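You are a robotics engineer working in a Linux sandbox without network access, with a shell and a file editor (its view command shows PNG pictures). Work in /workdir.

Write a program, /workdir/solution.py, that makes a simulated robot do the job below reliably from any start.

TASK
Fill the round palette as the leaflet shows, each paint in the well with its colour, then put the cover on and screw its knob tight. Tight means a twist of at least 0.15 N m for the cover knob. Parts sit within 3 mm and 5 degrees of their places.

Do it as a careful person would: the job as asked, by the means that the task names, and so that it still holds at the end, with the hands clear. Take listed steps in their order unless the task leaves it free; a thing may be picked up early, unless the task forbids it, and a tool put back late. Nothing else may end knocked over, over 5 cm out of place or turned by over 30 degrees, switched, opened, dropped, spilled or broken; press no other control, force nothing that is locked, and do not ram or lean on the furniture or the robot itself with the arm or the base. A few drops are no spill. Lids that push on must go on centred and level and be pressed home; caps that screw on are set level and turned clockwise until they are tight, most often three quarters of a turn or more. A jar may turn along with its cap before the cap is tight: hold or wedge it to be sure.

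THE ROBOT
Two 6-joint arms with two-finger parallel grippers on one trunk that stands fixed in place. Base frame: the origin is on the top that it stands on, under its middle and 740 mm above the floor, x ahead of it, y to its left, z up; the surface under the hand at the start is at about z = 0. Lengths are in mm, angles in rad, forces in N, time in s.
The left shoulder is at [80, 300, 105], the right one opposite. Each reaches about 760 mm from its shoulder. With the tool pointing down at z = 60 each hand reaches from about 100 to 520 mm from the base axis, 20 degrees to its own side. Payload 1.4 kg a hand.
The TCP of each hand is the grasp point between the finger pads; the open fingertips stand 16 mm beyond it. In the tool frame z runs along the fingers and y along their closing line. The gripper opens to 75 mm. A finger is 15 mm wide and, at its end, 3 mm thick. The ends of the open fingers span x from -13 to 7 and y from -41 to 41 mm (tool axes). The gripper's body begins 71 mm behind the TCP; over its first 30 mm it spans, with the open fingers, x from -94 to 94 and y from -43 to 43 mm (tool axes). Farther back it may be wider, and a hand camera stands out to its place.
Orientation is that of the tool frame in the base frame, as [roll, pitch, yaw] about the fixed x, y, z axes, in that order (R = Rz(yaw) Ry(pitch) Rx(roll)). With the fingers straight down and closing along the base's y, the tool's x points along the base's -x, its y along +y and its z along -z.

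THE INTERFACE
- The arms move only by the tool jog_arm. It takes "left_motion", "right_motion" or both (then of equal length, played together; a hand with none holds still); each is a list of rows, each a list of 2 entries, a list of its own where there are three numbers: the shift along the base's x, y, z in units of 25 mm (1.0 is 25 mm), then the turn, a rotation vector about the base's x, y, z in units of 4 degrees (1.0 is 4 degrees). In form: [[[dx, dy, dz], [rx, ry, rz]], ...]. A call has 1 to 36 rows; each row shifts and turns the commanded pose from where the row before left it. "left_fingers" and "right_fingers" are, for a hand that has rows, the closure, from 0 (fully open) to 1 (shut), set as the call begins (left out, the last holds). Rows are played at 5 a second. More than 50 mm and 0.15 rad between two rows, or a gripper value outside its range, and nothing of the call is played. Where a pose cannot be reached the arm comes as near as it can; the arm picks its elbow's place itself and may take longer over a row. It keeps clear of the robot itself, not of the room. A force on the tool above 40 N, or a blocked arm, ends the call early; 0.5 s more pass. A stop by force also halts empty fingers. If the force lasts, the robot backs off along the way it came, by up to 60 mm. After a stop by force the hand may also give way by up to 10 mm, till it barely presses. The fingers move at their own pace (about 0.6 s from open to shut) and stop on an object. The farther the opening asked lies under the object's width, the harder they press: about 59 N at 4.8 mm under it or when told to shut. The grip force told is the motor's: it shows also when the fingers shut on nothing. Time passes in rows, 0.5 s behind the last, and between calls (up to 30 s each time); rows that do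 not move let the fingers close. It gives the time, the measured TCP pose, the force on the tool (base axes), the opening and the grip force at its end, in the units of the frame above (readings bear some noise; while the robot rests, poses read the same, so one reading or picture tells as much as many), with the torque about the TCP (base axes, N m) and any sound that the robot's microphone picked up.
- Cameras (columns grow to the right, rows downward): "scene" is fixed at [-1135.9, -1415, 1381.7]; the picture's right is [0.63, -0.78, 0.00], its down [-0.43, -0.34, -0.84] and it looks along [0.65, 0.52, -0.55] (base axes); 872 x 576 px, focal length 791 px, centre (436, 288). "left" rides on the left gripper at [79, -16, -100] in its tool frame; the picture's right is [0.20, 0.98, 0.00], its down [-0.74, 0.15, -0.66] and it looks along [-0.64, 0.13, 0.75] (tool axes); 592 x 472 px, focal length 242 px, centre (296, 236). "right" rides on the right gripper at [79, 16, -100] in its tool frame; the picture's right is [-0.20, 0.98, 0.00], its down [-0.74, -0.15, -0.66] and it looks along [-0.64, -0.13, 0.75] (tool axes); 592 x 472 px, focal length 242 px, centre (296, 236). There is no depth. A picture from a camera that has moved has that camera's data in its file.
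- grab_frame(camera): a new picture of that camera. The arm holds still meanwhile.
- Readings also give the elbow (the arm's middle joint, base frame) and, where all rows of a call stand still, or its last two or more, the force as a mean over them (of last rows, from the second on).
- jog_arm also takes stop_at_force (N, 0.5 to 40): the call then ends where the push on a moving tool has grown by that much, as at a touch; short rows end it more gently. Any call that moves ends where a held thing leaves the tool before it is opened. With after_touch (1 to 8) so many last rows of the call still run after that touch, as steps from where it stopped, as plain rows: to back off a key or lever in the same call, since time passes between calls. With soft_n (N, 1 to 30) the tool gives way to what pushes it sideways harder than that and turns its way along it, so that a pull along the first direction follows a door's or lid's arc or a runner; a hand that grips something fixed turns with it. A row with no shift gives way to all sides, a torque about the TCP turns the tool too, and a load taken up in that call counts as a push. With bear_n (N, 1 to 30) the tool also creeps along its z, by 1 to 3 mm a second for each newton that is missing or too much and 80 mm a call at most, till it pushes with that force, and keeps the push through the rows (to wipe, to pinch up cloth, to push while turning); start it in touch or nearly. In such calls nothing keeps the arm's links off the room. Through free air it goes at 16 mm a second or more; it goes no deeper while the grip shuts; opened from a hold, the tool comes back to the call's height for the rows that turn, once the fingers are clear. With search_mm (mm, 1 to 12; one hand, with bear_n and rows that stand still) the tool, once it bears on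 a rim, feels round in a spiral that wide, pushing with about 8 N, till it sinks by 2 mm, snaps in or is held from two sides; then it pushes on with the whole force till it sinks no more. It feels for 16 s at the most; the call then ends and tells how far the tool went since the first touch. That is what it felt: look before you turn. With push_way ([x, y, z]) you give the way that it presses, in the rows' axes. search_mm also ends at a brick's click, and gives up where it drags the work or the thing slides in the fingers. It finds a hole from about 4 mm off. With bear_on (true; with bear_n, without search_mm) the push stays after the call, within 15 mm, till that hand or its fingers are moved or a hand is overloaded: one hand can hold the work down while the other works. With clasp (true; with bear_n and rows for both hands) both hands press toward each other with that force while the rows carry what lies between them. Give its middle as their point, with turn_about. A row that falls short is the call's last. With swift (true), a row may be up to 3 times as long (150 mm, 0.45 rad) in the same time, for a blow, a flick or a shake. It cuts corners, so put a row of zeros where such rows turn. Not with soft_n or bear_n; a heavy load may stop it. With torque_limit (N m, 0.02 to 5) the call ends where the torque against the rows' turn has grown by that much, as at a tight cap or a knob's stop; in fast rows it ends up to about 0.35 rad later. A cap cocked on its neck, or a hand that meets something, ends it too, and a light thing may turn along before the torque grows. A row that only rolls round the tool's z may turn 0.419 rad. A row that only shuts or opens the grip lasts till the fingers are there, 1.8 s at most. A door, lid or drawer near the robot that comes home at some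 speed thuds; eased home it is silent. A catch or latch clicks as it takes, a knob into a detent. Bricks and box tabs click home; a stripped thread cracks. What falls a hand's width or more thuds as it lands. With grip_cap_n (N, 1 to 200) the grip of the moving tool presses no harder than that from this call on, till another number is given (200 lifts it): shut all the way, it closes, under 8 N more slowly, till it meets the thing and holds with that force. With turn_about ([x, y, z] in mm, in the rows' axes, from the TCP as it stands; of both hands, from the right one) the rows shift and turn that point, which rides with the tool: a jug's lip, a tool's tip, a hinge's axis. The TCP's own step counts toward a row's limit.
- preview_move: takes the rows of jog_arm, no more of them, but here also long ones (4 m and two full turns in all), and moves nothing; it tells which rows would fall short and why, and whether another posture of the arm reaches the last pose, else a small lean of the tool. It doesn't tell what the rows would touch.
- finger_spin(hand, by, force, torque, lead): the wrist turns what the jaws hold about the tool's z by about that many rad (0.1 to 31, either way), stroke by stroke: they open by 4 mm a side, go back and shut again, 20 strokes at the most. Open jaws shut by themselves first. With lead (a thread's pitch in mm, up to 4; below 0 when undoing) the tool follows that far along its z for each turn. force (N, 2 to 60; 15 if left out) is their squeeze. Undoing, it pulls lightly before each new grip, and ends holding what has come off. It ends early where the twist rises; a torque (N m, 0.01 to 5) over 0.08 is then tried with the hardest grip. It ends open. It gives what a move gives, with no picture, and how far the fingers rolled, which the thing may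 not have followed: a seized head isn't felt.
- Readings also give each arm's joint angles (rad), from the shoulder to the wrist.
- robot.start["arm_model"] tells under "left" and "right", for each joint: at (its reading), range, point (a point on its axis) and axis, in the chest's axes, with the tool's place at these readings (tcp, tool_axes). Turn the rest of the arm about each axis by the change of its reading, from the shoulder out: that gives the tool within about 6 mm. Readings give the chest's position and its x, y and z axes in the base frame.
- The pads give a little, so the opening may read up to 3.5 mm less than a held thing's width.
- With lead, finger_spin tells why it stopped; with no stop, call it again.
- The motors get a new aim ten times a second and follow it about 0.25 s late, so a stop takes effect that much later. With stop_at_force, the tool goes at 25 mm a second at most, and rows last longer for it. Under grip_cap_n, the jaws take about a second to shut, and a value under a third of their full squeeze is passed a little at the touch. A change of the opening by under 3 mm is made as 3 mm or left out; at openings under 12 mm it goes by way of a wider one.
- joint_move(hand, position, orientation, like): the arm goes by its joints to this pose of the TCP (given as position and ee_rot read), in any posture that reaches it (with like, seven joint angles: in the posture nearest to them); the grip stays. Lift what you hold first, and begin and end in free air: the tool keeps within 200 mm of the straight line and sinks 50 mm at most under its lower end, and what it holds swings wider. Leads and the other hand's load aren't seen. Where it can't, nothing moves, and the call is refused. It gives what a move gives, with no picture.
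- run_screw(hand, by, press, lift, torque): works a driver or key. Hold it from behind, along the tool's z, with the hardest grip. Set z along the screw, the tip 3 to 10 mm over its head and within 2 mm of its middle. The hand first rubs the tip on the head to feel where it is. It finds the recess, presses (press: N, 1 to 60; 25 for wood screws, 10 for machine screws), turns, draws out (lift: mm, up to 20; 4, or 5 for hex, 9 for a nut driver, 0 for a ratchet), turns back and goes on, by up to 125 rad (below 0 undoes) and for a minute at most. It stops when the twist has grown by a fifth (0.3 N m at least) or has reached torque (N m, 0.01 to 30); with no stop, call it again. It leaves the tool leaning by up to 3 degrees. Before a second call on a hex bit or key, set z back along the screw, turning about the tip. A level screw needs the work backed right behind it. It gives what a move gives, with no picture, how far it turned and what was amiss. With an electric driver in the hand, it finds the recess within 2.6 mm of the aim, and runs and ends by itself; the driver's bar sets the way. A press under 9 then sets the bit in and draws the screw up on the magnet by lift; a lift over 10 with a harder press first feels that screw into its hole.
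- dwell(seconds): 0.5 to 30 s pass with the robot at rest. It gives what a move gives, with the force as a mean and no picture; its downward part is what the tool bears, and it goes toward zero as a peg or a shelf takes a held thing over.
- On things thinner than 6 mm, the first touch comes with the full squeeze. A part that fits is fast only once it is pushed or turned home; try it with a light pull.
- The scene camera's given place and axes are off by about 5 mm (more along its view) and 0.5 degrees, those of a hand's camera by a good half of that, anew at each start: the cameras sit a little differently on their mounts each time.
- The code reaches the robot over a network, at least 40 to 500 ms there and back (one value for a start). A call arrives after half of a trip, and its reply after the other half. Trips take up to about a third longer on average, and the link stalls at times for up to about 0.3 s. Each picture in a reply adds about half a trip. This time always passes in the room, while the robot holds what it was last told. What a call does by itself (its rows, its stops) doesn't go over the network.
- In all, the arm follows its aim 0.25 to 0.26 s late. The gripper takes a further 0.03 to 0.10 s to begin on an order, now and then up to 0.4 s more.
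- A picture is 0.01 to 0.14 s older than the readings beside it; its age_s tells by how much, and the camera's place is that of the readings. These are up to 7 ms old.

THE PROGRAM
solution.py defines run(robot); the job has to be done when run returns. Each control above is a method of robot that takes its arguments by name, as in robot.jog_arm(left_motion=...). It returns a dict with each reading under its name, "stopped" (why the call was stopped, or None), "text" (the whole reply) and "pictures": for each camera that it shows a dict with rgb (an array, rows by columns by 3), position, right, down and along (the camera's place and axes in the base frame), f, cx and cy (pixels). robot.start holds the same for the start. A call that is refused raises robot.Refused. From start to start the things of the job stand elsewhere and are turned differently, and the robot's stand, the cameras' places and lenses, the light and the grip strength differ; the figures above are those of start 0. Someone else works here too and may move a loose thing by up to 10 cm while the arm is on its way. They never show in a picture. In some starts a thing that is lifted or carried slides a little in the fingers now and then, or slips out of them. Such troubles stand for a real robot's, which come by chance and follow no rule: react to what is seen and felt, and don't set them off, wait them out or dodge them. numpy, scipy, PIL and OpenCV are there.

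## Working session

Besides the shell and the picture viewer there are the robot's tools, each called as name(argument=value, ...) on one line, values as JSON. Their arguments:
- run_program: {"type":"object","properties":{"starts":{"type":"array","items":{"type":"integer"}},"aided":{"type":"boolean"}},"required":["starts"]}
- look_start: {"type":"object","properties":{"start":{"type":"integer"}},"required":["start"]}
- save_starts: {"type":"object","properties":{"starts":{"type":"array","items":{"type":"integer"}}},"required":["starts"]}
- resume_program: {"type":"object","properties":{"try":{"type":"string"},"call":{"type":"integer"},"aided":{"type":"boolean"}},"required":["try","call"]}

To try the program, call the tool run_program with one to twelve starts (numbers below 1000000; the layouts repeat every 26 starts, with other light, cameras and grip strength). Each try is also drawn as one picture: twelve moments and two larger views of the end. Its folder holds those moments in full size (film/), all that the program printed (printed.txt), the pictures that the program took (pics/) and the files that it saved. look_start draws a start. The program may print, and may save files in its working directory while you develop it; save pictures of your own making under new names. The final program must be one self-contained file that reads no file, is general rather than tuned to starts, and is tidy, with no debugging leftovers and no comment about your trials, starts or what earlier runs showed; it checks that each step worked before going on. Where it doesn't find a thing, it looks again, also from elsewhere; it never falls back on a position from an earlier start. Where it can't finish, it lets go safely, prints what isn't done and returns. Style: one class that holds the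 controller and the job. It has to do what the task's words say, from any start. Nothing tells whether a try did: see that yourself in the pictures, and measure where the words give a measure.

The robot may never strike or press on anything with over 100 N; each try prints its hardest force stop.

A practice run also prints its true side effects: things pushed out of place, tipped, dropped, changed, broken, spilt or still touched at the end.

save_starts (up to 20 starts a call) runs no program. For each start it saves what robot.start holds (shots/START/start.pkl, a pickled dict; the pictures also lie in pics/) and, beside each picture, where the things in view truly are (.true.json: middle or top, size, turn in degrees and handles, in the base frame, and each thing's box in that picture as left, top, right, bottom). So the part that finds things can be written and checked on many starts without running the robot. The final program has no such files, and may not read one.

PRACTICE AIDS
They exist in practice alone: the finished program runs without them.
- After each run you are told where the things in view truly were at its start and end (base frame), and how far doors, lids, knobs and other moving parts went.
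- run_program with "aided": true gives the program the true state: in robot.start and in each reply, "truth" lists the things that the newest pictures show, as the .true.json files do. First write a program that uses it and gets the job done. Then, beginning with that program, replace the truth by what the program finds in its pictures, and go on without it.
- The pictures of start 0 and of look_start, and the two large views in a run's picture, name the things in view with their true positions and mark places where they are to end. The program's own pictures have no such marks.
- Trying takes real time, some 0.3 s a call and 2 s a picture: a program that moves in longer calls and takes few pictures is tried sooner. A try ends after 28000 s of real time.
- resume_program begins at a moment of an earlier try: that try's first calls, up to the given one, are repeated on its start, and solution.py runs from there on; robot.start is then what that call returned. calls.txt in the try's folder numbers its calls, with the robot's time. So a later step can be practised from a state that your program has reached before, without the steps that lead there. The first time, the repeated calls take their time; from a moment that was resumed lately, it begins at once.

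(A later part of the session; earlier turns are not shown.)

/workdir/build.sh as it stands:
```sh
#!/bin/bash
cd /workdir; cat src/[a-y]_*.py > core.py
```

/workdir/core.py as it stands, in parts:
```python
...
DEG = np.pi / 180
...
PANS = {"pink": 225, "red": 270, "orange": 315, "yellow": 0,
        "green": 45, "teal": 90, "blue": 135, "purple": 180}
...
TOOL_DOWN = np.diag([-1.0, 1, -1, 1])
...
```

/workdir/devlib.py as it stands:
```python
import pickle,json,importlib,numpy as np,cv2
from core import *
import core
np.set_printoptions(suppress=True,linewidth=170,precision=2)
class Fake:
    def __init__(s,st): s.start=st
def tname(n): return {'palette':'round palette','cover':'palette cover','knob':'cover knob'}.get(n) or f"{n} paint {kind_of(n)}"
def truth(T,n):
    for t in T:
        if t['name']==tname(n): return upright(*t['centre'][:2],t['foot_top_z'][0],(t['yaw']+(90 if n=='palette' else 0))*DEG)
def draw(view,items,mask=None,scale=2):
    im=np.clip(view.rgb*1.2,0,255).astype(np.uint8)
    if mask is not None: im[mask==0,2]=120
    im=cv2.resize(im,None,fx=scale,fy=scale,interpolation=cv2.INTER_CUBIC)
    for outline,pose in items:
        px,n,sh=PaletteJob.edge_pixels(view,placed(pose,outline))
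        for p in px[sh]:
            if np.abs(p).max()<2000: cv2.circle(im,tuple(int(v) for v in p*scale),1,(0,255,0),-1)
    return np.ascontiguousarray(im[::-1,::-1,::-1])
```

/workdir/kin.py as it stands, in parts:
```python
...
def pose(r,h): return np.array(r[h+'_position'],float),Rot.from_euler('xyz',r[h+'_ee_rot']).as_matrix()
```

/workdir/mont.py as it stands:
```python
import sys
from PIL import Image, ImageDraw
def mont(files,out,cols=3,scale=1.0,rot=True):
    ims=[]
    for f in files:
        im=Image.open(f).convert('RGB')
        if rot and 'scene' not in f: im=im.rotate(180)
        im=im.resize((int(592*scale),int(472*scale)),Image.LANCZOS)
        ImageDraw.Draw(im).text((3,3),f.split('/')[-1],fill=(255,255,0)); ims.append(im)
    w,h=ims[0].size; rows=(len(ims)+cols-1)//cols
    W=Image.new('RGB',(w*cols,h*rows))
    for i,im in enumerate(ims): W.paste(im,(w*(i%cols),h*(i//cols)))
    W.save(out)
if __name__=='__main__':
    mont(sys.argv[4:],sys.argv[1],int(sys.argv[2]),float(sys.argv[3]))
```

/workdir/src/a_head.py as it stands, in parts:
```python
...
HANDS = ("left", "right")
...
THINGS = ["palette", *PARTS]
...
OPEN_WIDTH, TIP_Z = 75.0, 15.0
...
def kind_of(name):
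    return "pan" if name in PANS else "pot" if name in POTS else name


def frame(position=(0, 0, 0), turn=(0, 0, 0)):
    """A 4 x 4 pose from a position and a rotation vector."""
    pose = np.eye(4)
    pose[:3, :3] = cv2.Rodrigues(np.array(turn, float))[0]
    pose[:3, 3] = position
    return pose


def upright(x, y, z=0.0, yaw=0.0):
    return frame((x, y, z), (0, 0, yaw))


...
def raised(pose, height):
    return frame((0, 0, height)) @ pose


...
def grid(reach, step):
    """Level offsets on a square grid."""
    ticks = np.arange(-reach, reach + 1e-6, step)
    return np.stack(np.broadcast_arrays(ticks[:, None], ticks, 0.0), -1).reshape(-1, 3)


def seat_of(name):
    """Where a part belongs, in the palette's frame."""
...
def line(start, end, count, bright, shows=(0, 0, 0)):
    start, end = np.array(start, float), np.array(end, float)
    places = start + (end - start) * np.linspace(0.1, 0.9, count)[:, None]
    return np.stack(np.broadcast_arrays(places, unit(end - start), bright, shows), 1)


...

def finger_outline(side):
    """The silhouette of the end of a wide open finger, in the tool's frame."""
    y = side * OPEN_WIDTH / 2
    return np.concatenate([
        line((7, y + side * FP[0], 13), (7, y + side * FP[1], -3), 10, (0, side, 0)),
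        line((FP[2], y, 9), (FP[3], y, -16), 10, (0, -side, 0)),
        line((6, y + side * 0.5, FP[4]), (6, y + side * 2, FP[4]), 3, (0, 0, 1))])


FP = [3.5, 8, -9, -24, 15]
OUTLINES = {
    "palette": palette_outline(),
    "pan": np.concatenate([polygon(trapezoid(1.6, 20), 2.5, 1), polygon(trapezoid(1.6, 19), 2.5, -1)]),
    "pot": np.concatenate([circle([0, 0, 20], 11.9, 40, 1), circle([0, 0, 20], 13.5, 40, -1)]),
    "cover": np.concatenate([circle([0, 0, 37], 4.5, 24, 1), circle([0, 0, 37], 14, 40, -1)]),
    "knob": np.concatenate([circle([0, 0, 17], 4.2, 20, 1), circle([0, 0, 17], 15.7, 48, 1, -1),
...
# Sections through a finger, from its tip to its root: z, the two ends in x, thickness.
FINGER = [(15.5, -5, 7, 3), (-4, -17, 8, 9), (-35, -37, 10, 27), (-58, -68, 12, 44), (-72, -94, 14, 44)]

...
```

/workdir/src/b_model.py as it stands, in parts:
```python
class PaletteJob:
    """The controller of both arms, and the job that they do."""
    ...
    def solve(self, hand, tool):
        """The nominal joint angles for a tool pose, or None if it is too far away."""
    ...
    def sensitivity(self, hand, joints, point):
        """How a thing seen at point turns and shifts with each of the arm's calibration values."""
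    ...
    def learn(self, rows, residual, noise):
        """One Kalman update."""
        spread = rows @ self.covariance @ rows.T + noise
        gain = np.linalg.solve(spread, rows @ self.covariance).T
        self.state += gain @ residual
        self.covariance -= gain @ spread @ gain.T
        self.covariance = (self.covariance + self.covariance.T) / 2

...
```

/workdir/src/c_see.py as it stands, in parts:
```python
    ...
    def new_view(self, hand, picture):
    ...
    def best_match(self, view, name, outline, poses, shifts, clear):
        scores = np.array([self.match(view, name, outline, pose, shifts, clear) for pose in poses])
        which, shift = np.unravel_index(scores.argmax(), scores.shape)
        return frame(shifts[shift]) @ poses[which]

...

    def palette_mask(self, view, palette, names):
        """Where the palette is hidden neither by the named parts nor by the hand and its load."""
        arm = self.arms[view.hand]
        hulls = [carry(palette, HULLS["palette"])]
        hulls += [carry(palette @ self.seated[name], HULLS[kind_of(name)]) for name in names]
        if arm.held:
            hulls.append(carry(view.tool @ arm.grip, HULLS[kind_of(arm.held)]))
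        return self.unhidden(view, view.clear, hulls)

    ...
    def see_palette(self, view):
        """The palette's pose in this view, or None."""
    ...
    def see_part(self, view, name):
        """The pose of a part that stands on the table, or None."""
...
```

View /workdir/start0/pics/000_scene.png

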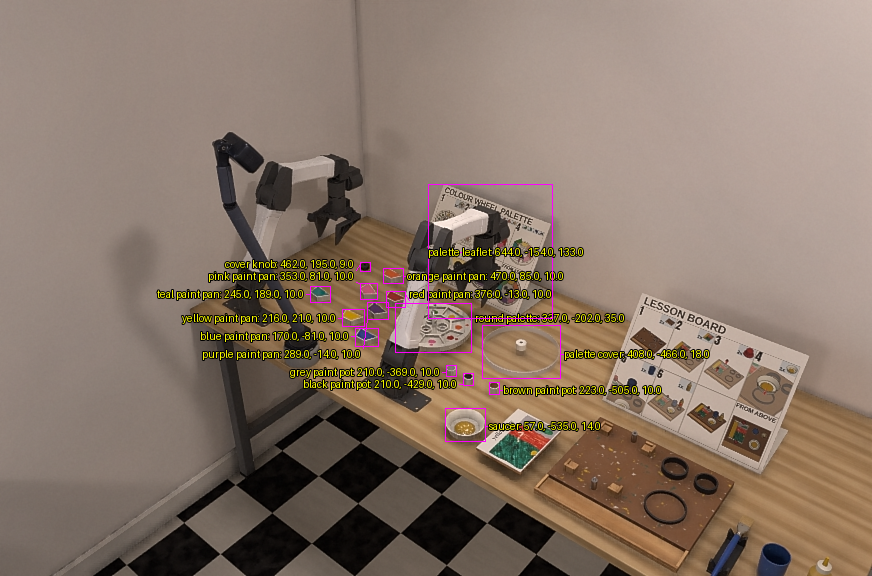

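```bash
cd /workdir && ls runs runs/004_start0 runs/004_start0/pics | head -80; cat dev9.py; cat solution.py; ls start0 start0/pics; python3 -c "
import json;T=json.load(open('shots/0/pics/000_scene.true.json'));print(json.dumps(T,indent=0)[:2500])"
```

```text
runs:
003_start0
004_start0
005_start1
005_start13
005_start20
005_start4
006_start13
006_start4

runs/004_start0:
calls.txt
film
film.png
log.pkl
pics
printed.txt
solution.py

runs/004_start0/pics:
000_left.json
000_left.png
000_right.json
000_right.png
000_scene.json
000_scene.png
002_right.json
002_right.png
004_right.json
004_right.png
006_right.json
006_right.png
008_right.json
008_right.png
011_right.json
011_right.png
013_right.json
013_right.png
016_right.json
016_right.png
018_right.json
018_right.png
021_right.json
021_right.png
023_right.json
023_right.png
025_right.json
025_right.png
027_right.json
027_right.png
030_right.json
030_right.png
032_right.json
032_right.png
034_right.json
034_right.png
037_right.json
037_right.png
039_right.json
039_right.png
091_left.json
091_left.png
094_left.json
094_left.png
096_left.json
096_left.png
099_left.json
099_left.png
101_left.json
101_left.png
103_left.json
103_left.png
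105_scene.json
105_scene.png
from devlib import *
from scipy.optimize import least_squares
V=[]
for s in range(26):
    d=pickle.load(open(f'shots/{s}/start.pkl','rb')); J=PaletteJob(Fake(d))
    for h in HANDS:
        v=J.new_view(h,d['pictures'][h]); V.append((J,v))
out=lambda:np.concatenate([finger_outline(-1),finger_outline(1)])
poses=[]
for J,v in V:
    ones=np.ones_like(v.clear); sh=np.array(list(itertools.product(np.arange(-8,8.1,1),np.arange(-8,8.1,1),(-4,0,4))))@v.pose[:3,:3].T
    poses.append(J.best_match(v,'fingers',out(),[v.tool],sh,ones))
for it in range(5):
    M=[];Q=[]
    for i,(J,v) in enumerate(V):
        f=J.fit(v,'fingers',out(),poses[i],(v.tool,np.diag([.002]*3+[4]*3)**2),np.ones_like(v.clear),(3,2,1.5)); poses[i]=f.pose; Q.append(f.quality)
        px,n,_=J.edge_pixels(v,placed(f.pose,out())); o,ok=J.find_edges(J.channel(v,'fingers')[0],px,n,2); M.append((px+n*o[:,None],n,ok))
    def F(x):
        core.FP[:]=x[:5]; o=out()[:,0]; r=[]
        for i,(J,v) in enumerate(V):
            T=v.tool.copy(); T[:3,:3]=poses[i][:3,:3]
            r.append((((project(v,carry(T,o+x[5+3*i:8+3*i]))-M[i][0])*M[i][1]).sum(1))*M[i][2]); r.append(x[5+3*i:8+3*i]*.05)
        return np.concatenate(r)
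    x0=np.r_[core.FP,np.ravel([(inverse(v.tool)@p)[:3,3] for (J,v),p in zip(V,poses)])]
    s=least_squares(F,x0,loss='cauchy',f_scale=.4,max_nfev=6); F(s.x); S=s.x[5:].reshape(-1,3)
    for i,(J,v) in enumerate(V): poses[i][:3,3]=carry(v.tool,S[i])
    print(s.x[:5],np.percentile(Q,[5,50]),S[::2].mean(0),S[1::2].mean(0),S.std(0))
print([ (k,S[2*k+1]) for k in (1,4,13,20)])
ims=[draw(V[i][1],[(out(),poses[i])],V[i][1].clear if i<2 else None)[:700,150:1050] for i in (0,1,8,27)]
cv2.imwrite('tmp/a.png',np.vstack([np.hstack(ims[:2]),np.hstack(ims[2:])]))
import sys,pickle; sys.path.insert(0,'/workdir')
from kin import *
D=np.array([6,12,-10,9,9,7])*1e-3
def run(robot):
    st=robot.start; LOG=[]; h='right'; rng=np.random.default_rng(1)
    S={'c':pose(st,h)}
    def play(Q):
        rows=[]
        for q in Q:
            p,R=fk(h,q); p0,R0=S['c']; rows.append([list((p-p0)/25),list(np.degrees(rvec(R@R0.T))/4)]); S['c']=(p,R)
        return robot.jog_arm(right_motion=rows)
    q=ik(h,*S['c']); q0=ik(h,[380,-280,110],DOWN); play(np.linspace(q,q0,4)[1:])
    alt=lambda n:(-1.)**np.arange(n)
    V={'none':[0,0],'a3_8':np.r_[np.linspace(3,.5,8)*alt(8),0],'a2_8':np.r_[np.linspace(2,.5,8)*alt(8),0],'a2_16':np.r_[np.linspace(2,.4,16)*alt(16),0],'a1.5_8':np.r_[np.linspace(1.5,.7,8)*alt(8),0],
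       'b1.5_16':np.r_[np.repeat(np.linspace(1.5,.5,8)*alt(8),2),0],'a2_4':np.r_[np.linspace(2,.8,4)*alt(4),0]}
    for name,a in V.items():
        E=[];P=[]
        for i in range(14):
            q=q0+rng.uniform(-1,1,6)*.012
            r=play([q+D*x for x in a]); qr=(qread(r,h)+ik(h,*pose(r,h)))/2
            E.append(qr-q); P.append(pose(r,h)[0]-fk(h,q)[0])
        print(name,'mean',np.round(np.mean(E,0)*1e3,1),'sd',np.round(np.std(E,0)*1e3,1),'tcp sd',np.round(np.std(P,0),2))
start0:
pics

start0/pics:
000_left.json
000_left.png
000_right.json
000_right.png
000_scene.json
000_scene.png
{
"time_s": 0.0,
"things": [
{
"name": "round palette",
"centre": [
337.0,
-202.0,
35.0
],
"size": [
226.0,
226.0,
70.0
],
"yaw": -99.0,
"tilt": 0,
"foot_top_z": [
0.0,
70.0
],
"box": [
395,
303,
471,
352
]
},
{
"name": "blue paint pan",
"centre": [
170.0,
-81.0,
10.0
],
"size": [
39.0,
72.0,
20.0
],
"yaw": -1.0,
"tilt": 0,
"foot_top_z": [
0.0,
20.0
],
"box": [
355,
328,
378,
346
]
},
{
"name": "red paint pan",
"centre": [
376.0,
-13.0,
10.0
],
"size": [
39.0,
72.0,
20.0
],
"yaw": -1.0,
"tilt": 0,
"foot_top_z": [
0.0,
20.0
],
"box": [
386,
291,
405,
307
]
},
{
"name": "green paint pan",
"centre": [
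473.0,
-15.0,
10.0
],
"size": [
39.0,
72.0,
20.0
],
"yaw": 12.0,
"tilt": 0,
"foot_top_z": [
0.0,
20.0
]
},
{
"name": "yellow paint pan",
"centre": [
216.0,
21.0,
10.0
],
"size": [
39.0,
72.0,
20.0
],
"yaw": 1.0,
"tilt": 0,
"foot_top_z": [
0.0,
20.0
],
"box": [
342,
309,
364,
326
]
},
{
"name": "purple paint pan",
"centre": [
289.0,
-14.0,
10.0
],
"size": [
39.0,
72.0,
20.0
],
"yaw": -13.0,
"tilt": 0,
"foot_top_z": [
0.0,
20.0
],
"box": [
367,
302,
388,
319
]
},
{
"name": "orange paint pan",
"centre": [
470.0,
85.0,
10.0
],
"size": [
39.0,
72.0,
20.0
],
"yaw": -5.0,
"tilt": 0,
"foot_top_z": [
0.0,
20.0
],
"box": [
383,
268,
403,
283
]
},
{
"name": "teal paint pan",
"centre": [
245.0,
189.0,
10.0
],
"size": [
39.0,
72.0,
20.0
],
"yaw": -12.0,
"tilt": 0,
"foot_top_z": [
0.0,
20.0
],
"box": [
310,
286,
330,
302
]
},
{
"name": "pink paint pan",
"centre": [
353.0,
81.0,
10.0
],
"size": [
39.0,
72.0,
20.0
],
"yaw": -27.0,
"tilt": 0,
"foot_top_z": [
0.0,
20.0
],
"box": [
360,
283,
377,
299
]
},
{
"name": "grey paint pot",
"centre": [
210.0,
-369.0,
10.0
],
"size": [
27.0,
27.0,
20.0
],
"yaw": -91.0,
"tilt": 0,
"foot_top_z": [
0.0,
20.0
],
"box": [
446,
365,
456,
376
]
},
{
"name": "black paint pot",
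"centre": [
210.0,
-429.0,
10.0
],
"size": [
27.0,
27.0,
20.0
],
"yaw": -61.0,
"tilt": 0,
"foot_top_z": [
0.0,
20.0
],
"box": [
463,
373,
473,
385
]
},
{
"name": "brown paint pot",
"centre": [
223.0,
-505.0,
10.0
],
"size": [
27.0,
27.0,
20.0
],
"yaw": -103.0,
"tilt": 0,
"foot_top_z": [
0.0,
20.0
],
"box": [
489,
382,
499,
394
]
},
{
"name": "palette cover",
"centre": [
408.0,
-466.0,
18.0
],
"size": [
222.0,
222.0,
37.0
],
"yaw": -92.0,
"tilt": 0,
"foot_top_z": [
0.0,
37.0
],
"box": [
482,
325,
560,
378
]
},
{
"name": "cover knob",
"centre": [
462.0,
195.0,
9.0
],
"size": [
32.0,
32.0,
17.0
],
"yaw": -96.0,
"tilt": 0,
"foot_top_z": [
0.0,
17.0
],
"box": [
360,
262,
370,
271
```

```bash
cd /workdir && python3 mont.py tmp/a.png 4 0.7 runs/004_start0/pics/0{02,04,06,08,11,13,16,18,21,23,25,27,30,32,34,37,39}_right.png runs/004_start0/pics/{091,094,096,099,101,103}_left.png; cat runs/004_start0/solution.py | head -60
```

```text
import numpy as np, os, time, pickle
from scipy.spatial.transform import Rotation as Rot
LOG=[];LAST=[None]
def Rof(r,h): return Rot.from_euler('xyz', r[h+'_ee_rot']).as_matrix()
def down(yaw=0,pitch=0,roll=0):
    return Rot.from_euler('z',yaw,degrees=True).as_matrix()@Rot.from_euler('y',-pitch,degrees=True).as_matrix()@Rot.from_euler('x',roll,degrees=True).as_matrix()@np.diag([-1.,1,-1])
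def run(robot):
    print(os.getcwd(), os.listdir('.'), os.path.exists('/workdir/shots'))
    st=robot.start
    cmd={h:(np.array(st[h+'_position'],float),Rof(st,h)) for h in ('left','right')}
    def go(h,p,R,f=None,step=30,tail=0):
        p=np.array(p,float); p0,R0=cmd[h]
        rv=Rot.from_matrix(R@R0.T).as_rotvec()
        n=int(max(1,np.ceil(np.linalg.norm(p-p0)/step),np.ceil(np.linalg.norm(rv)/0.12)))
        rows=[[list((p-p0)/n/25),list(np.degrees(rv)/n/4)]]*n+[[[0,0,0],[0,0,0]]]*tail
        kw={h+'_motion':rows}
        if f is not None: kw[h+'_fingers']=f
        t=time.time()
        r=robot.jog_arm(**kw)
        cmd[h]=(p,R); LAST[0]=r
        print(h,n,'t',r['time'],'err',np.round(np.array(r[h+'_position'])-p,1),np.round(np.degrees(Rot.from_matrix(Rof(r,h)@R.T).as_rotvec()),2),r['stopped'],'F',r[h+'_contact_force'],'real %.1f'%(time.time()-t), list(r['pictures']))
        return r
    def pic(h):
        t=time.time()
        r=robot.grab_frame(camera=h)
        print(' pic','real %.1f'%(time.time()-t))
        LOG.append((h,r,LAST[0]))
        return r
    r=go('right',[400,-295,140],down()); print(r['text'])
    r=pic('right'); print(r['text']); print(r.keys())
    for p,R in [([340,-200,145],down()),([340,-200,110],down()),([380,-200,110],down(0,-20)),([340,-200,110],down(50)),([340,-200,110],down(100)),([340,-200,110],down(-50)),([340,-200,110],down(-90)),([300,-200,90],down(0,0)),([400,-200,60],down(0,0)),([400,-200,100],down(0,0)),([400,-400,110],down(0,0)),([408,-466,70],down(0,0)),([260,-400,110],down(-20,0)),([230,-380,60],down(-20,0))]:
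        go('right',p,R); pic('right')
    go('right',[300,-380,120],down(),f=1.0,tail=3); pic('right')
    go('right',[300,-380,120],down(),f=0.5,tail=3); pic('right')
    for i in range(8): go('right',[301+i,-380,120],down())
    for i in range(8): go('right',[307-i,-380,120],down())
    for i in range(6): go('right',[300,-379+i,120],down())
    for i in range(6): go('right',[300,-375-i,120],down())
    for i in range(8): go('right',[300,-380,119-i],down())
    for i in range(8): go('right',[300,-380,113+i],down())
    for p,R in [([350,150,140],down(-30)),([350,80,110],down(-30)),([353,81,50],down(-27-90)),([353,81,50],down(-27+90)),([353,81,100],down(-27+90)),([440,195,60],down(0))]:
        go('left',p,R); pic('left')
    r=robot.preview_move(right_motion=[[[-6,2,-4],[0,0,0]]]); print(r['text']); print(r.keys())
    pic('scene')
    pickle.dump(LOG,open('log.pkl','wb'))
```

View /workdir/tmp/a.png

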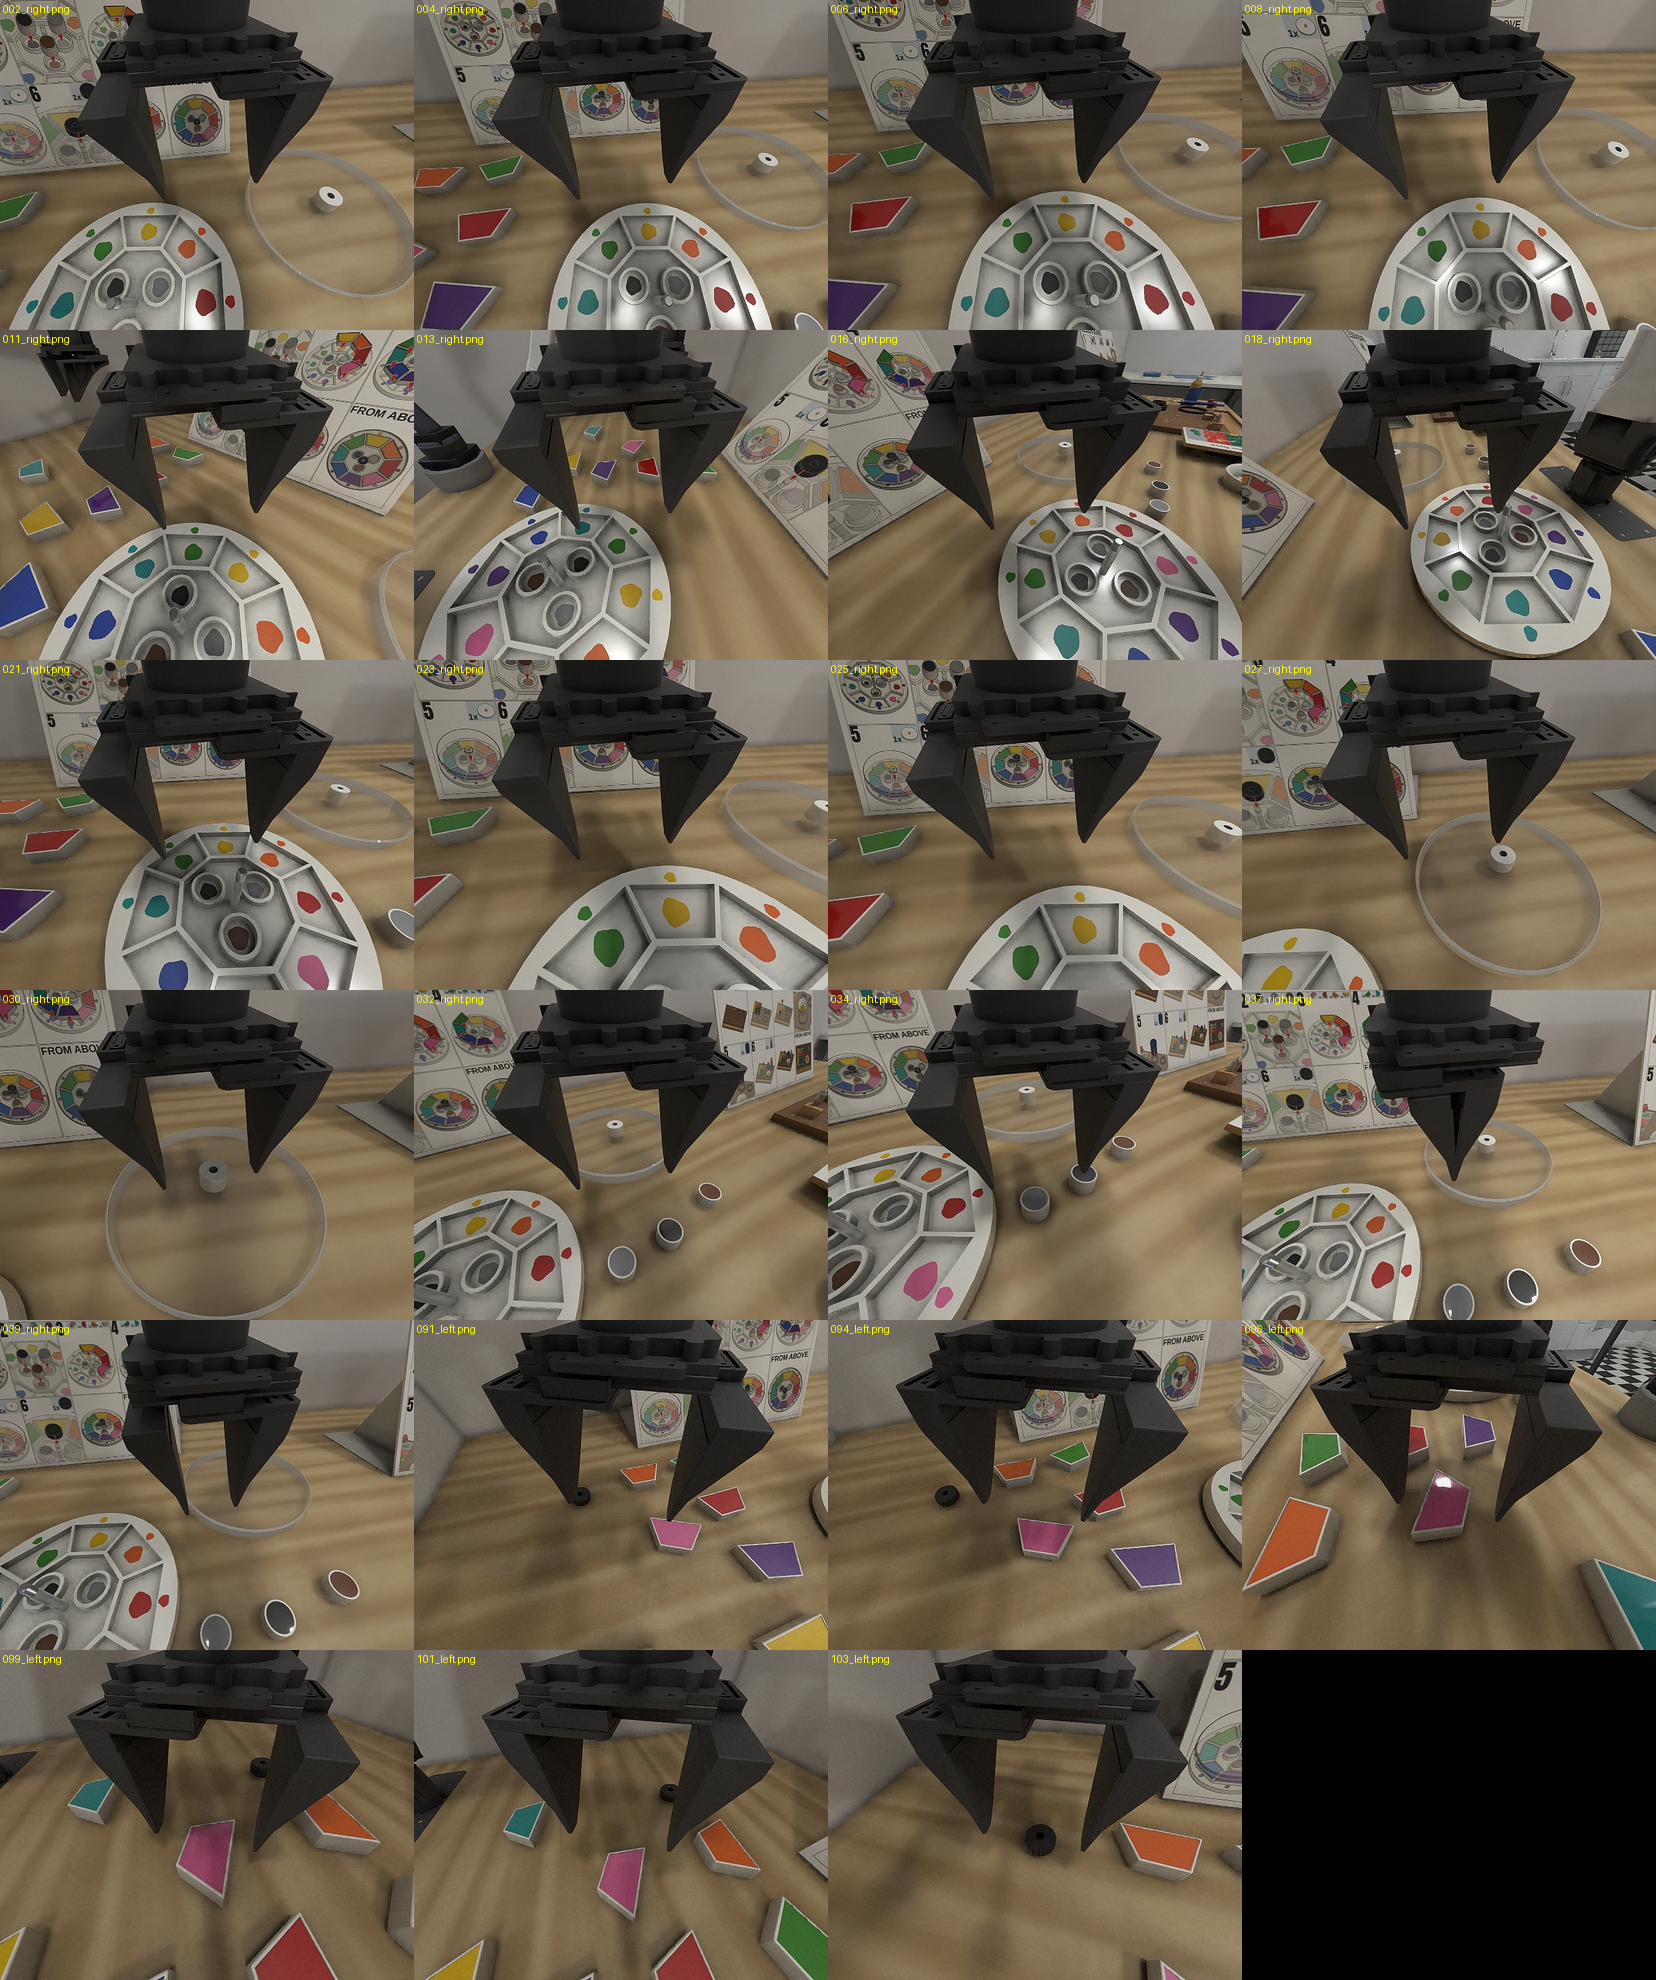

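```bash
cd /workdir && python3 - <<'EOF'
import re
s=open('src/a_head.py').read()
old=s[s.index("def finger_outline(side):"):s.index("OUTLINES = {")]
new='''def finger_outline(side):
    """The silhouette of the end of a wide open finger, in the tool's frame."""
    y = side * OPEN_WIDTH / 2
    return np.concatenate([
        line((7, y + side * 2.39, 13), (7, y + side * 5.24, -3), 10, (0, side, 0)),
        line((-10.39, y, 9), (-28.38, y, -16), 10, (0, -side, 0)),
        line((6, y + side * 0.5, 14.66), (6, y + side * 2, 14.66), 3, (0, 0, 1))])


'''
s=s.replace(old,new)
s=s.replace('''OUTLINES = {
''','''OUTLINES = {
    "fingers": np.concatenate([finger_outline(-1), finger_outline(1)]),
''')
s=s.replace("FINGER = [(15.5, -5, 7, 3), (-4, -17, 8, 9), (-35, -37, 10, 27), (-58, -68, 12, 44), (-72, -94, 14, 44)]",
"FINGER = [(15, -6, 7, 2.5), (-4, -20, 8, 7), (-35, -42, 10, 21), (-58, -68, 12, 36), (-72, -94, 14, 40)]")
open('src/a_head.py','w').write(s)
s=open('src/c_see.py').read()
s=s.replace('''    def palette_mask(self''','''    def see_fingers(self, view):
        """Learn from the sight of the wide open fingers how the camera sits on the hand."""
        outline, everywhere = OUTLINES["fingers"], np.ones_like(view.clear)
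        shifts = np.concatenate([grid(8, 1) + [0, 0, depth] for depth in (-4, 0, 4)]) @ view.pose[:3, :3].T
        guess = self.best_match(view, "fingers", outline, [view.tool], shifts, everywhere)
        prior = view.tool, np.diag([0.002] * 3 + [4] * 3) ** 2
        fit = self.fit(view, "fingers", outline, guess, prior, everywhere, (3, 2, 1.5))
        if fit and fit.quality > 0.8:
            states = self.arms[view.hand].states
            rows = np.zeros((3, len(self.state)))
            rows[:, states.start + 10:states.stop] = -self.sensitivity(
                view.hand, view.joints, view.tool[:3, 3])[3:, 10:]
            self.learn(rows, (fit.pose - view.tool)[:3, 3], fit.covariance[3:, 3:] + np.eye(3) * 0.3 ** 2)

    def palette_mask(self''')
open('src/c_see.py','w').write(s)
EOF
./build.sh; cat > dev10.py <<'EOF'
from devlib import *
import time
L=pickle.load(open('runs/004_start0/log.pkl','rb'))
d=pickle.load(open('shots/0/start.pkl','rb')); J=PaletteJob(Fake(d))
for h in HANDS: J.see_fingers(J.new_view(h,d['pictures'][h]))
ims=[]
for i,(h,g,r) in enumerate(L):
    if h=='scene': continue
    J.readings=r; v=J.new_view(h,g['pictures'][h]); t=time.time(); items=[]; txt=''
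    for n in THINGS:
        p=J.see_palette(v) if n=='palette' else J.see_part(v,n)
        if p is not None:
            T=truth(g['truth'],n); items.append((OUTLINES[kind_of(n)],p))
            txt+=f" {n}:{np.round(p[:3,3]-T[:3,3],1) if T is not None else '?'} q{J.last_fit.quality:.2f}"
    print(i,h,'%.1fs'%(time.time()-t),txt)
    ims.append(draw(v,items,v.clear,1))
pickle.dump(ims,open('tmp/ims.pkl','wb'))
print(J.state[:16]*1e3,J.state[16:32]*1e3)
sel=[ims[i] for i in (1,4,12,14,15,16,17,19,22)]
cv2.imwrite('tmp/a.png',np.vstack([np.hstack(sel[i:i+3]) for i in (0,3,6)]))
EOF
python3 dev10.py
```

```text
0 right 2.2s  palette:[0.7 1.4 0. ] q0.98 cover:[-9.8  5.6  0.3] q1.00
1 right 2.0s  palette:[-4.7  5.6  0.1] q0.98 red:[ 4.7 -0.6 -0.9] q1.00 orange:[ 9.1 -2.4 -0.7] q1.00 green:[ 6.  -3.  -0.6] q1.00 teal:[ 424.6 -358.1   -0.1] q0.75 purple:[ 6.6  3.7 -0.6] q1.00 cover:[-7.   8.1 -0.8] q1.00
2 right 2.0s  palette:[-2.3  2.4  0.3] q0.98 red:[ 0.8  0.2 -1.1] q1.00 cover:[-7.5  8.5 -0.8] q0.98
3 right 1.5s  palette:[-5.   2.4  0.1] q0.95 red:[-3.2 -2.8 -1.4] q1.00 cover:[-13.2   6.8  -0.6] q1.00
4 right 2.3s  palette:[-8.8 -1.8  0.3] q0.96 orange:[-11.5  -1.   -1.1] q1.00 yellow:[-7.7 -2.9 -0.9] q1.00 green:[-8.3 -1.6 -1. ] q1.00 blue:[-6.8 -2.  -0.3] q1.00 purple:[-6.8 -1.4 -0.4] q0.98
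5 right 2.0s  palette:[-8.  -1.   0.3] q0.95 pink:[-8.7 -4.  -0.6] q1.00 red:[-8.7 -2.  -1. ] q1.00 purple:[-7.  -4.  -0.5] q0.88
6 right 1.1s  palette:[-7.8 -2.5  0.3] q0.96 black:[-4.7  6.5 -0.1] q0.97 grey:[-5.4  3.3 -0.2] q1.00 brown:[-4.8  9.  -0.1] q0.76 cover:[-9.3  7.4 -0.9] q1.00
7 right 2.0s  palette:[-8.5 -2.   0.3] q0.96
8 right 1.7s  palette:[-8.7 -0.6  0.2] q0.96 red:[-13.1  -0.2  -1.4] q1.00 orange:[-14.2   2.1  -1.1] q0.98 cover:[-16.   15.3   0.2] q0.98
9 right 1.7s  palette:[-8.2 -2.5  0. ] q0.98 green:[-9.6 -2.6 -1.9] q1.00 blue:[ 418.9 -224.9   -0.2] q0.89
10 right 2.2s  palette:[-7.4 -2.1  0.3] q1.00 green:[-8.7 -2.5 -1.1] q1.00 cover:[-11.9  11.3   1.1] q0.93
11 right 0.8s  palette:[-7.6 -2.8 -0.1] q1.00 cover:[-11.    0.6   0.4] q0.93
12 right 0.8s  cover:[-10.9  -2.1   0.4] q0.83
13 right 0.6s  palette:[-7.5 -4.  -0.6] q0.95 black:[-7.4 -2.4 -0.1] q1.00 brown:[-7.2 -2.3 -0.1] q1.00 cover:[-11.3  -1.   -0. ] q1.00
14 right 0.6s  palette:[-7.7 -2.6 -0.3] q0.91 black:[-7.9 -0.9 -0.5] q1.00 brown:[-7.2 -0.7 -0.4] q1.00 cover:[-11.5   0.6  -0.8] q0.98
15 right 0.8s  palette:[-7.2 -1.8  0. ] q0.94 black:[-6.  -0.5 -0.3] q0.96 brown:[-5.8  0.1 -0.5] q1.00
16 right 0.6s  palette:[-7.3 -1.9 -0. ] q0.94 black:[-6.  -0.6 -0.2] q0.96 brown:[-5.8 -0.1 -0.3] q1.00
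17 left 1.4s  pink:[-7.8 -3.8  0.1] q1.00 red:[-7.1 -3.8  0.3] q1.00 orange:[-5.2 -2.1  0.1] q1.00 purple:[-7.  -4.2 -0. ] q0.92 knob:[-4.5  1.  -0.1] q0.72
18 left 1.1s  pink:[-6.5 -1.2  0.1] q1.00 orange:[-4.5 -1.   0.2] q1.00 green:[-4.  -4.   0.3] q1.00 purple:[-7.1 -4.2  0. ] q1.00 knob:[-5.   1.2 -0.3] q0.72
19 left 1.2s  pink:[-8.9 -2.   0.6] q1.00 orange:[-7.1  0.5  0.9] q1.00 green:[-6.6 -1.4  0.9] q1.00
20 left 0.8s  pink:[-9.6  2.7  0.2] q1.00 teal:[-12.1   3.4   0. ] q1.00 knob:[-4.7 11.3 -0.4] q0.79
21 left 1.4s  pink:[-10.    3.2  -0. ] q1.00 orange:[-8.7  5.2  0.3] q1.00 teal:[-13.4   3.6   0.1] q1.00 knob:[-9.5  8.2 -0.8] q0.72
22 left 1.0s  orange:[-9.   1.1  0.2] q1.00 knob:[-10.2   2.7  -0.6] q0.76
[  -14.85    -1.71     8.78    22.66    48.26    46.07    -0.48     1.95     8.23     9.13     2.85    -4.67    -0.83 -1933.73  -402.33  1038.6 ] [    5.21    -6.37     7.85     4.74    -5.95    29.74     0.68     3.11     8.93     1.8     -0.08    -7.48    -1.59  2458.07  3154.46 -4540.35]
```

View /workdir/tmp/a.png

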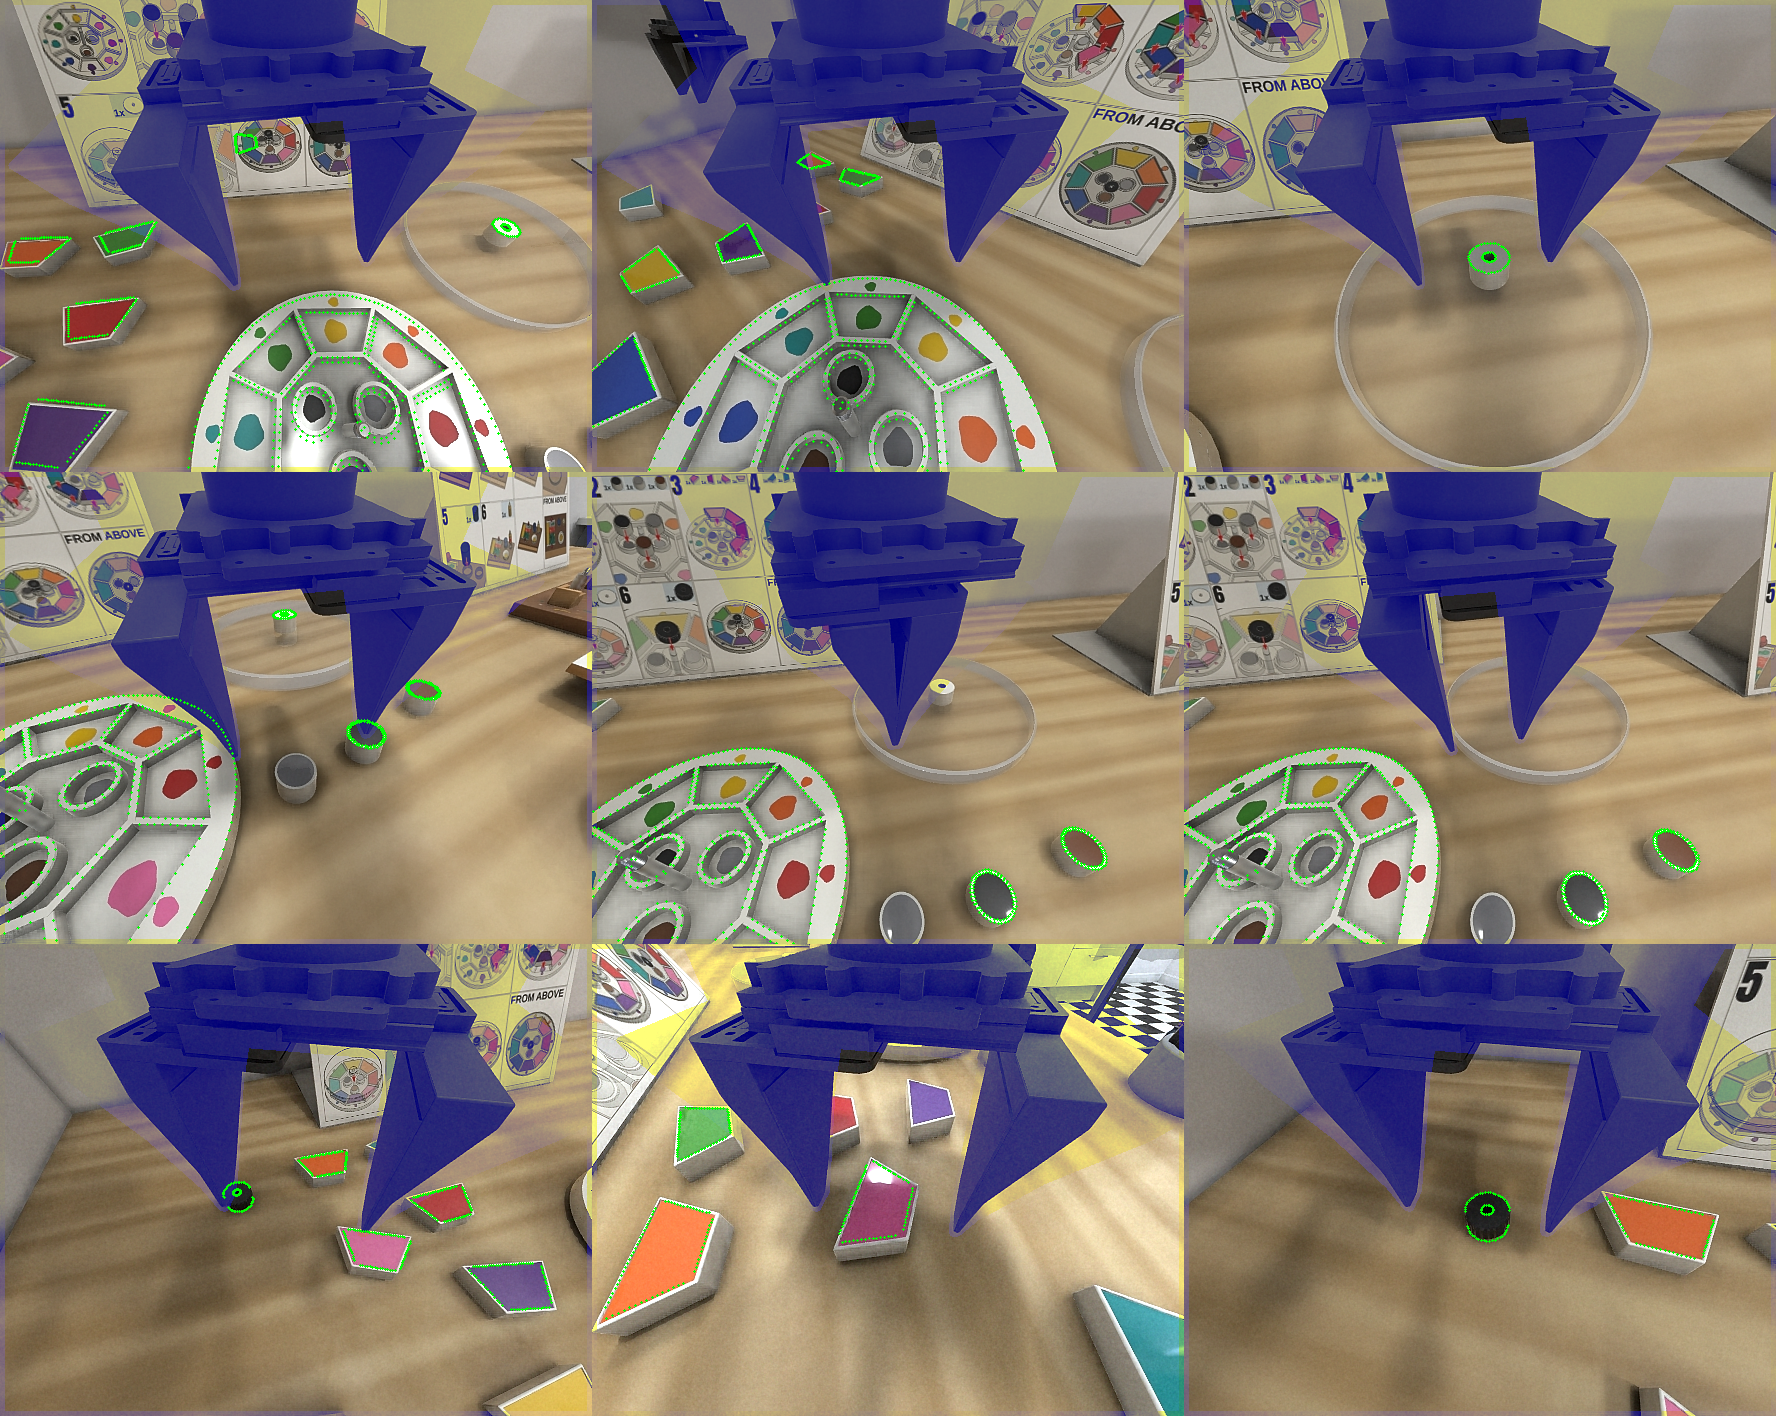

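```bash
cd /workdir && cat > dev11.py <<'EOF'
from devlib import *
d=pickle.load(open('shots/0/start.pkl','rb')); J=PaletteJob(Fake(d))
print(d['arm_model']['right']['range'])
def ok(h,T):
    q=J.solve(h,T)
    return q is not None and q[3]<-0.08 and abs(q[5])<2.0 and q[2]<1.45 and abs(q[4])<1.4 and q[3]>-3.0 and q[1]>-1.4
for lean in (-30,-15,0,15,30):
  print('lean',lean)
  for z in (25,50,75,100,125,150,175):
    rs=[r for r in range(20,720,5) if ok('right',upright(60+r,-300,z)@frame(turn=(0,-lean*DEG,0))@TOOL_DOWN)]
    gaps=[(a,b) for a,b in zip(rs,rs[1:]) if b-a>5]
    print('  z',z,(rs[0],rs[-1]) if rs else None,gaps)
def grip(side,tilt,sway=0): return upright(0,0,26,side*np.pi/2)@TOOL_DOWN@frame(turn=(sway*DEG,tilt*DEG,0))
for s in range(26):
    T=json.load(open(f'shots/{s}/pics/000_scene.true.json'))['things']
    d=pickle.load(open(f'shots/{s}/start.pkl','rb')); J=PaletteJob(Fake(d))
    for h in HANDS:
        T=T+json.load(open(f'shots/{s}/pics/000_{h}.true.json'))['things']
    P=truth(T,'palette'); out=''
    lf=[t for t in T if t['name']=='palette leaflet'][0]
    for n in PANS:
        S=P@seat_of(n); sides=[sd for sd in (1,-1) if ok('right',S@grip(sd,0)) and ok('right',raised(S@grip(sd,0),28))]
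        p=truth(T,n)
        if p is None: out+=f' {n}?'; continue
        direct=any(ok('right',p@grip(sd,0)) and ok('right',raised(p@grip(sd,0),25)) for sd in sides)
        best=min([(abs(t),h[0]) for h in HANDS for sd in (1,-1) for t in range(-50,51,5) if ok(h,p@grip(sd,t)) and ok(h,p@grip(sd,t)@frame((0,0,-25)))] or [(99,'-')])
        out+=f" {n[:2]}{'' if sides else '!!'}:{'D' if direct else str(best[0])+best[1]}"
    print(s,J.arms['right'].base[:2].round(),P[:2,3],'leaf',lf['centre'][:2],lf['yaw'],out)
EOF
python3 dev11.py
```

```text
[[-2.58309, 3.01942], [-1.53589, 2.05949], [0.0, 0.0], [0.03491, 3.05433], [-1.53589, 1.53589], [0.03491, 3.10669], [-2.05949, 2.05949]]
lean -30
  z 25 (20, 270) []
  z 50 (20, 240) []
  z 75 (20, 190) []
  z 100 None []
  z 125 None []
  z 150 None []
  z 175 None []
lean -15
  z 25 (20, 370) []
  z 50 (20, 345) []
  z 75 (20, 315) []
  z 100 (60, 270) []
  z 125 None []
  z 150 None []
  z 175 None []
lean 0
  z 25 (20, 460) []
  z 50 (20, 445) []
  z 75 (25, 425) []
  z 100 (50, 400) []
  z 125 (80, 370) []
  z 150 (130, 320) []
  z 175 None []
lean 15
  z 25 (20, 525) []
  z 50 (20, 515) []
  z 75 (30, 505) []
  z 100 (45, 495) []
  z 125 (65, 475) []
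  z 150 (85, 455) []
  z 175 (115, 425) []
lean 30
  z 25 (75, 590) []
  z 50 (60, 585) []
  z 75 (50, 575) []
  z 100 (50, 565) []
  z 125 (50, 550) []
  z 150 (65, 535) []
  z 175 (75, 520) []
0 [  60. -300.] [ 337. -202.] leaf [644.0, -154.0] -92.0  pi:0l re:D or:0l ye:D gr:D te:0l bl:0l pu:0l
1 [  60. -300.] [ 316. -147.] leaf [594.0, -156.0] -91.0  pi:0l re:D or:0l ye:D gr:5l te:0l bl:0l pu:0l
2 [  60. -300.] [ 353. -192.] leaf [644.0, -207.0] -90.0  pi:0l re:D or:0l ye:D gr:5r te:0l blue? purple?
3 [  60. -300.] [ 322. -160.] leaf [594.0, -165.0] -89.0  pi:0l re:D or:0l yellow? gr:5l te:0l bl:0l pu:0l
4 [  60. -300.] [ 396. -194.] leaf [641.0, -209.0] -91.0  pi:0l re:D or:10l ye:D gr:D te:0l bl:0l pu:0l
5 [  60. -300.] [ 260. -113.] leaf [526.0, 9.0] -89.0  pi:0l re:D or:0l ye:D gr:D te:0l bl:0l pu:0l
6 [  60. -300.] [ 365. -207.] leaf [638.0, -200.0] -90.0  pi:0l re:D or:15l ye:D gr:D te:0l bl:0l pu:0l
7 [  60. -300.] [ 401. -211.] leaf [648.0, -254.0] -90.0  pi:0l re:D or:0l ye:D gr:25l te:0l bl:0l pu:D
8 [  60. -300.] [246. -48.] leaf [488.0, -50.0] -90.0  pi:0l re:0l or:0l ye:0l gr:0l te:0l bl:0l pu:0l
9 [  60. -300.] [ 369. -203.] leaf [650.0, -170.0] -90.0  pi:0l re:D or:0l ye:D gr:D teal? blue? pu:0l
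10 [  60. -300.] [ 341. -213.] leaf [647.0, -170.0] -90.0  pi:0l re:D or:10r ye:D gr:D teal? bl:0l pu:0lTraceback (most recent call last):
  File "/workdir/dev11.py", line 20, in <module>
    lf=[t for t in T if t['name']=='palette leaflet'][0]
       ~~~~~~~~~~~~~~~~~~~~~~~~~~~~~~~~~~~~~~~~~~~~~~^^^
IndexError: list index out of range
```

```bash
cd /workdir && sed -i "s/lf=\[t for t in T if t\['name'\]=='palette leaflet'\]\[0\]/lf=([t for t in T if t['name']=='palette leaflet']+[dict(centre=[0,0],yaw=0)])[0]/" dev11.py && sed -i "s/    P=truth(T,'palette'); out=''/    P=truth(T,'palette'); out=''\n    if P is None: print(s,'no palette'); continue/" dev11.py && python3 dev11.py | tail -15
```

```text
11 [  60. -300.] [ 337. -202.] leaf [0, 0] 0  pi:0l re:D or:0l ye:D gr:5r te:0l bl:0l pu:0l
12 [  60. -300.] [ 389. -221.] leaf [638.0, -200.0] -90.0  pi:0l re:D or:15l ye:D gr:D te:0l bl:0l pu:0l
13 [  60. -300.] [ 341. -200.] leaf [646.0, -233.0] -91.0  pi:0l re:D or:40r ye:D gr:D te:0l bl:0l pu:0l
14 [  60. -300.] [ 359. -185.] leaf [646.0, -208.0] -89.0  pi:0l re:D or:35r ye:D gr:10l te:0l bl:0l pu:0l
15 [  60. -300.] [ 364. -205.] leaf [627.0, -110.0] -89.0  pi:0l re:D or:0l ye:D gr:D te:0l bl:0l pu:0l
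16 [  60. -300.] [ 350. -210.] leaf [0, 0] 0  pi:0l re:D or:0l ye:D gr:D te:0l bl:0l pu:0l
17 [  60. -300.] [ 296. -154.] leaf [572.0, -54.0] -89.0  pi:0l re:D or:0l ye:0l gr:0l te:0l bl:0l pu:0l
18 [  60. -300.] [ 333. -149.] leaf [593.0, -242.0] -91.0  pi:0l re:D or:0l ye:D gr:10l te:0l bl:0l pu:0l
19 [  60. -300.] [ 361. -212.] leaf [639.0, -200.0] -91.0  pi:0l re:D or:0l yellow? gr:5r teal? bl:0l pu:0l
20 [  60. -300.] [ 324. -202.] leaf [644.0, -168.0] -88.0  pi:0l red? or:10l ye:D gr:15r te:0l bl:0l pu:0l
21 [  60. -300.] [ 364. -207.] leaf [633.0, -116.0] -93.0  pi:0l re:D or:0l ye:D gr:15r te:0l bl:0l pu:0l
22 [  60. -300.] [ 329. -189.] leaf [638.0, -200.0] -90.0  pi:0l re:D or:10l ye:D gr:10r te:0l bl:0l pu:0l
23 [  60. -300.] [ 385. -196.] leaf [638.0, -204.0] -90.0  pi:0l re:D or:15r ye:D gr:5r te:0l bl:0l pu:0l
24 [  60. -300.] [ 388. -202.] leaf [652.0, -233.0] -90.0  pi:0l re:D or:0l ye:D gr:10r te:0l bl:0l pu:D
25 [  60. -300.] [ 380. -191.] leaf [644.0, -194.0] -92.0  pi:0l re:D or:5l ye:D gr:D te:0l bl:0l pu:0l
```

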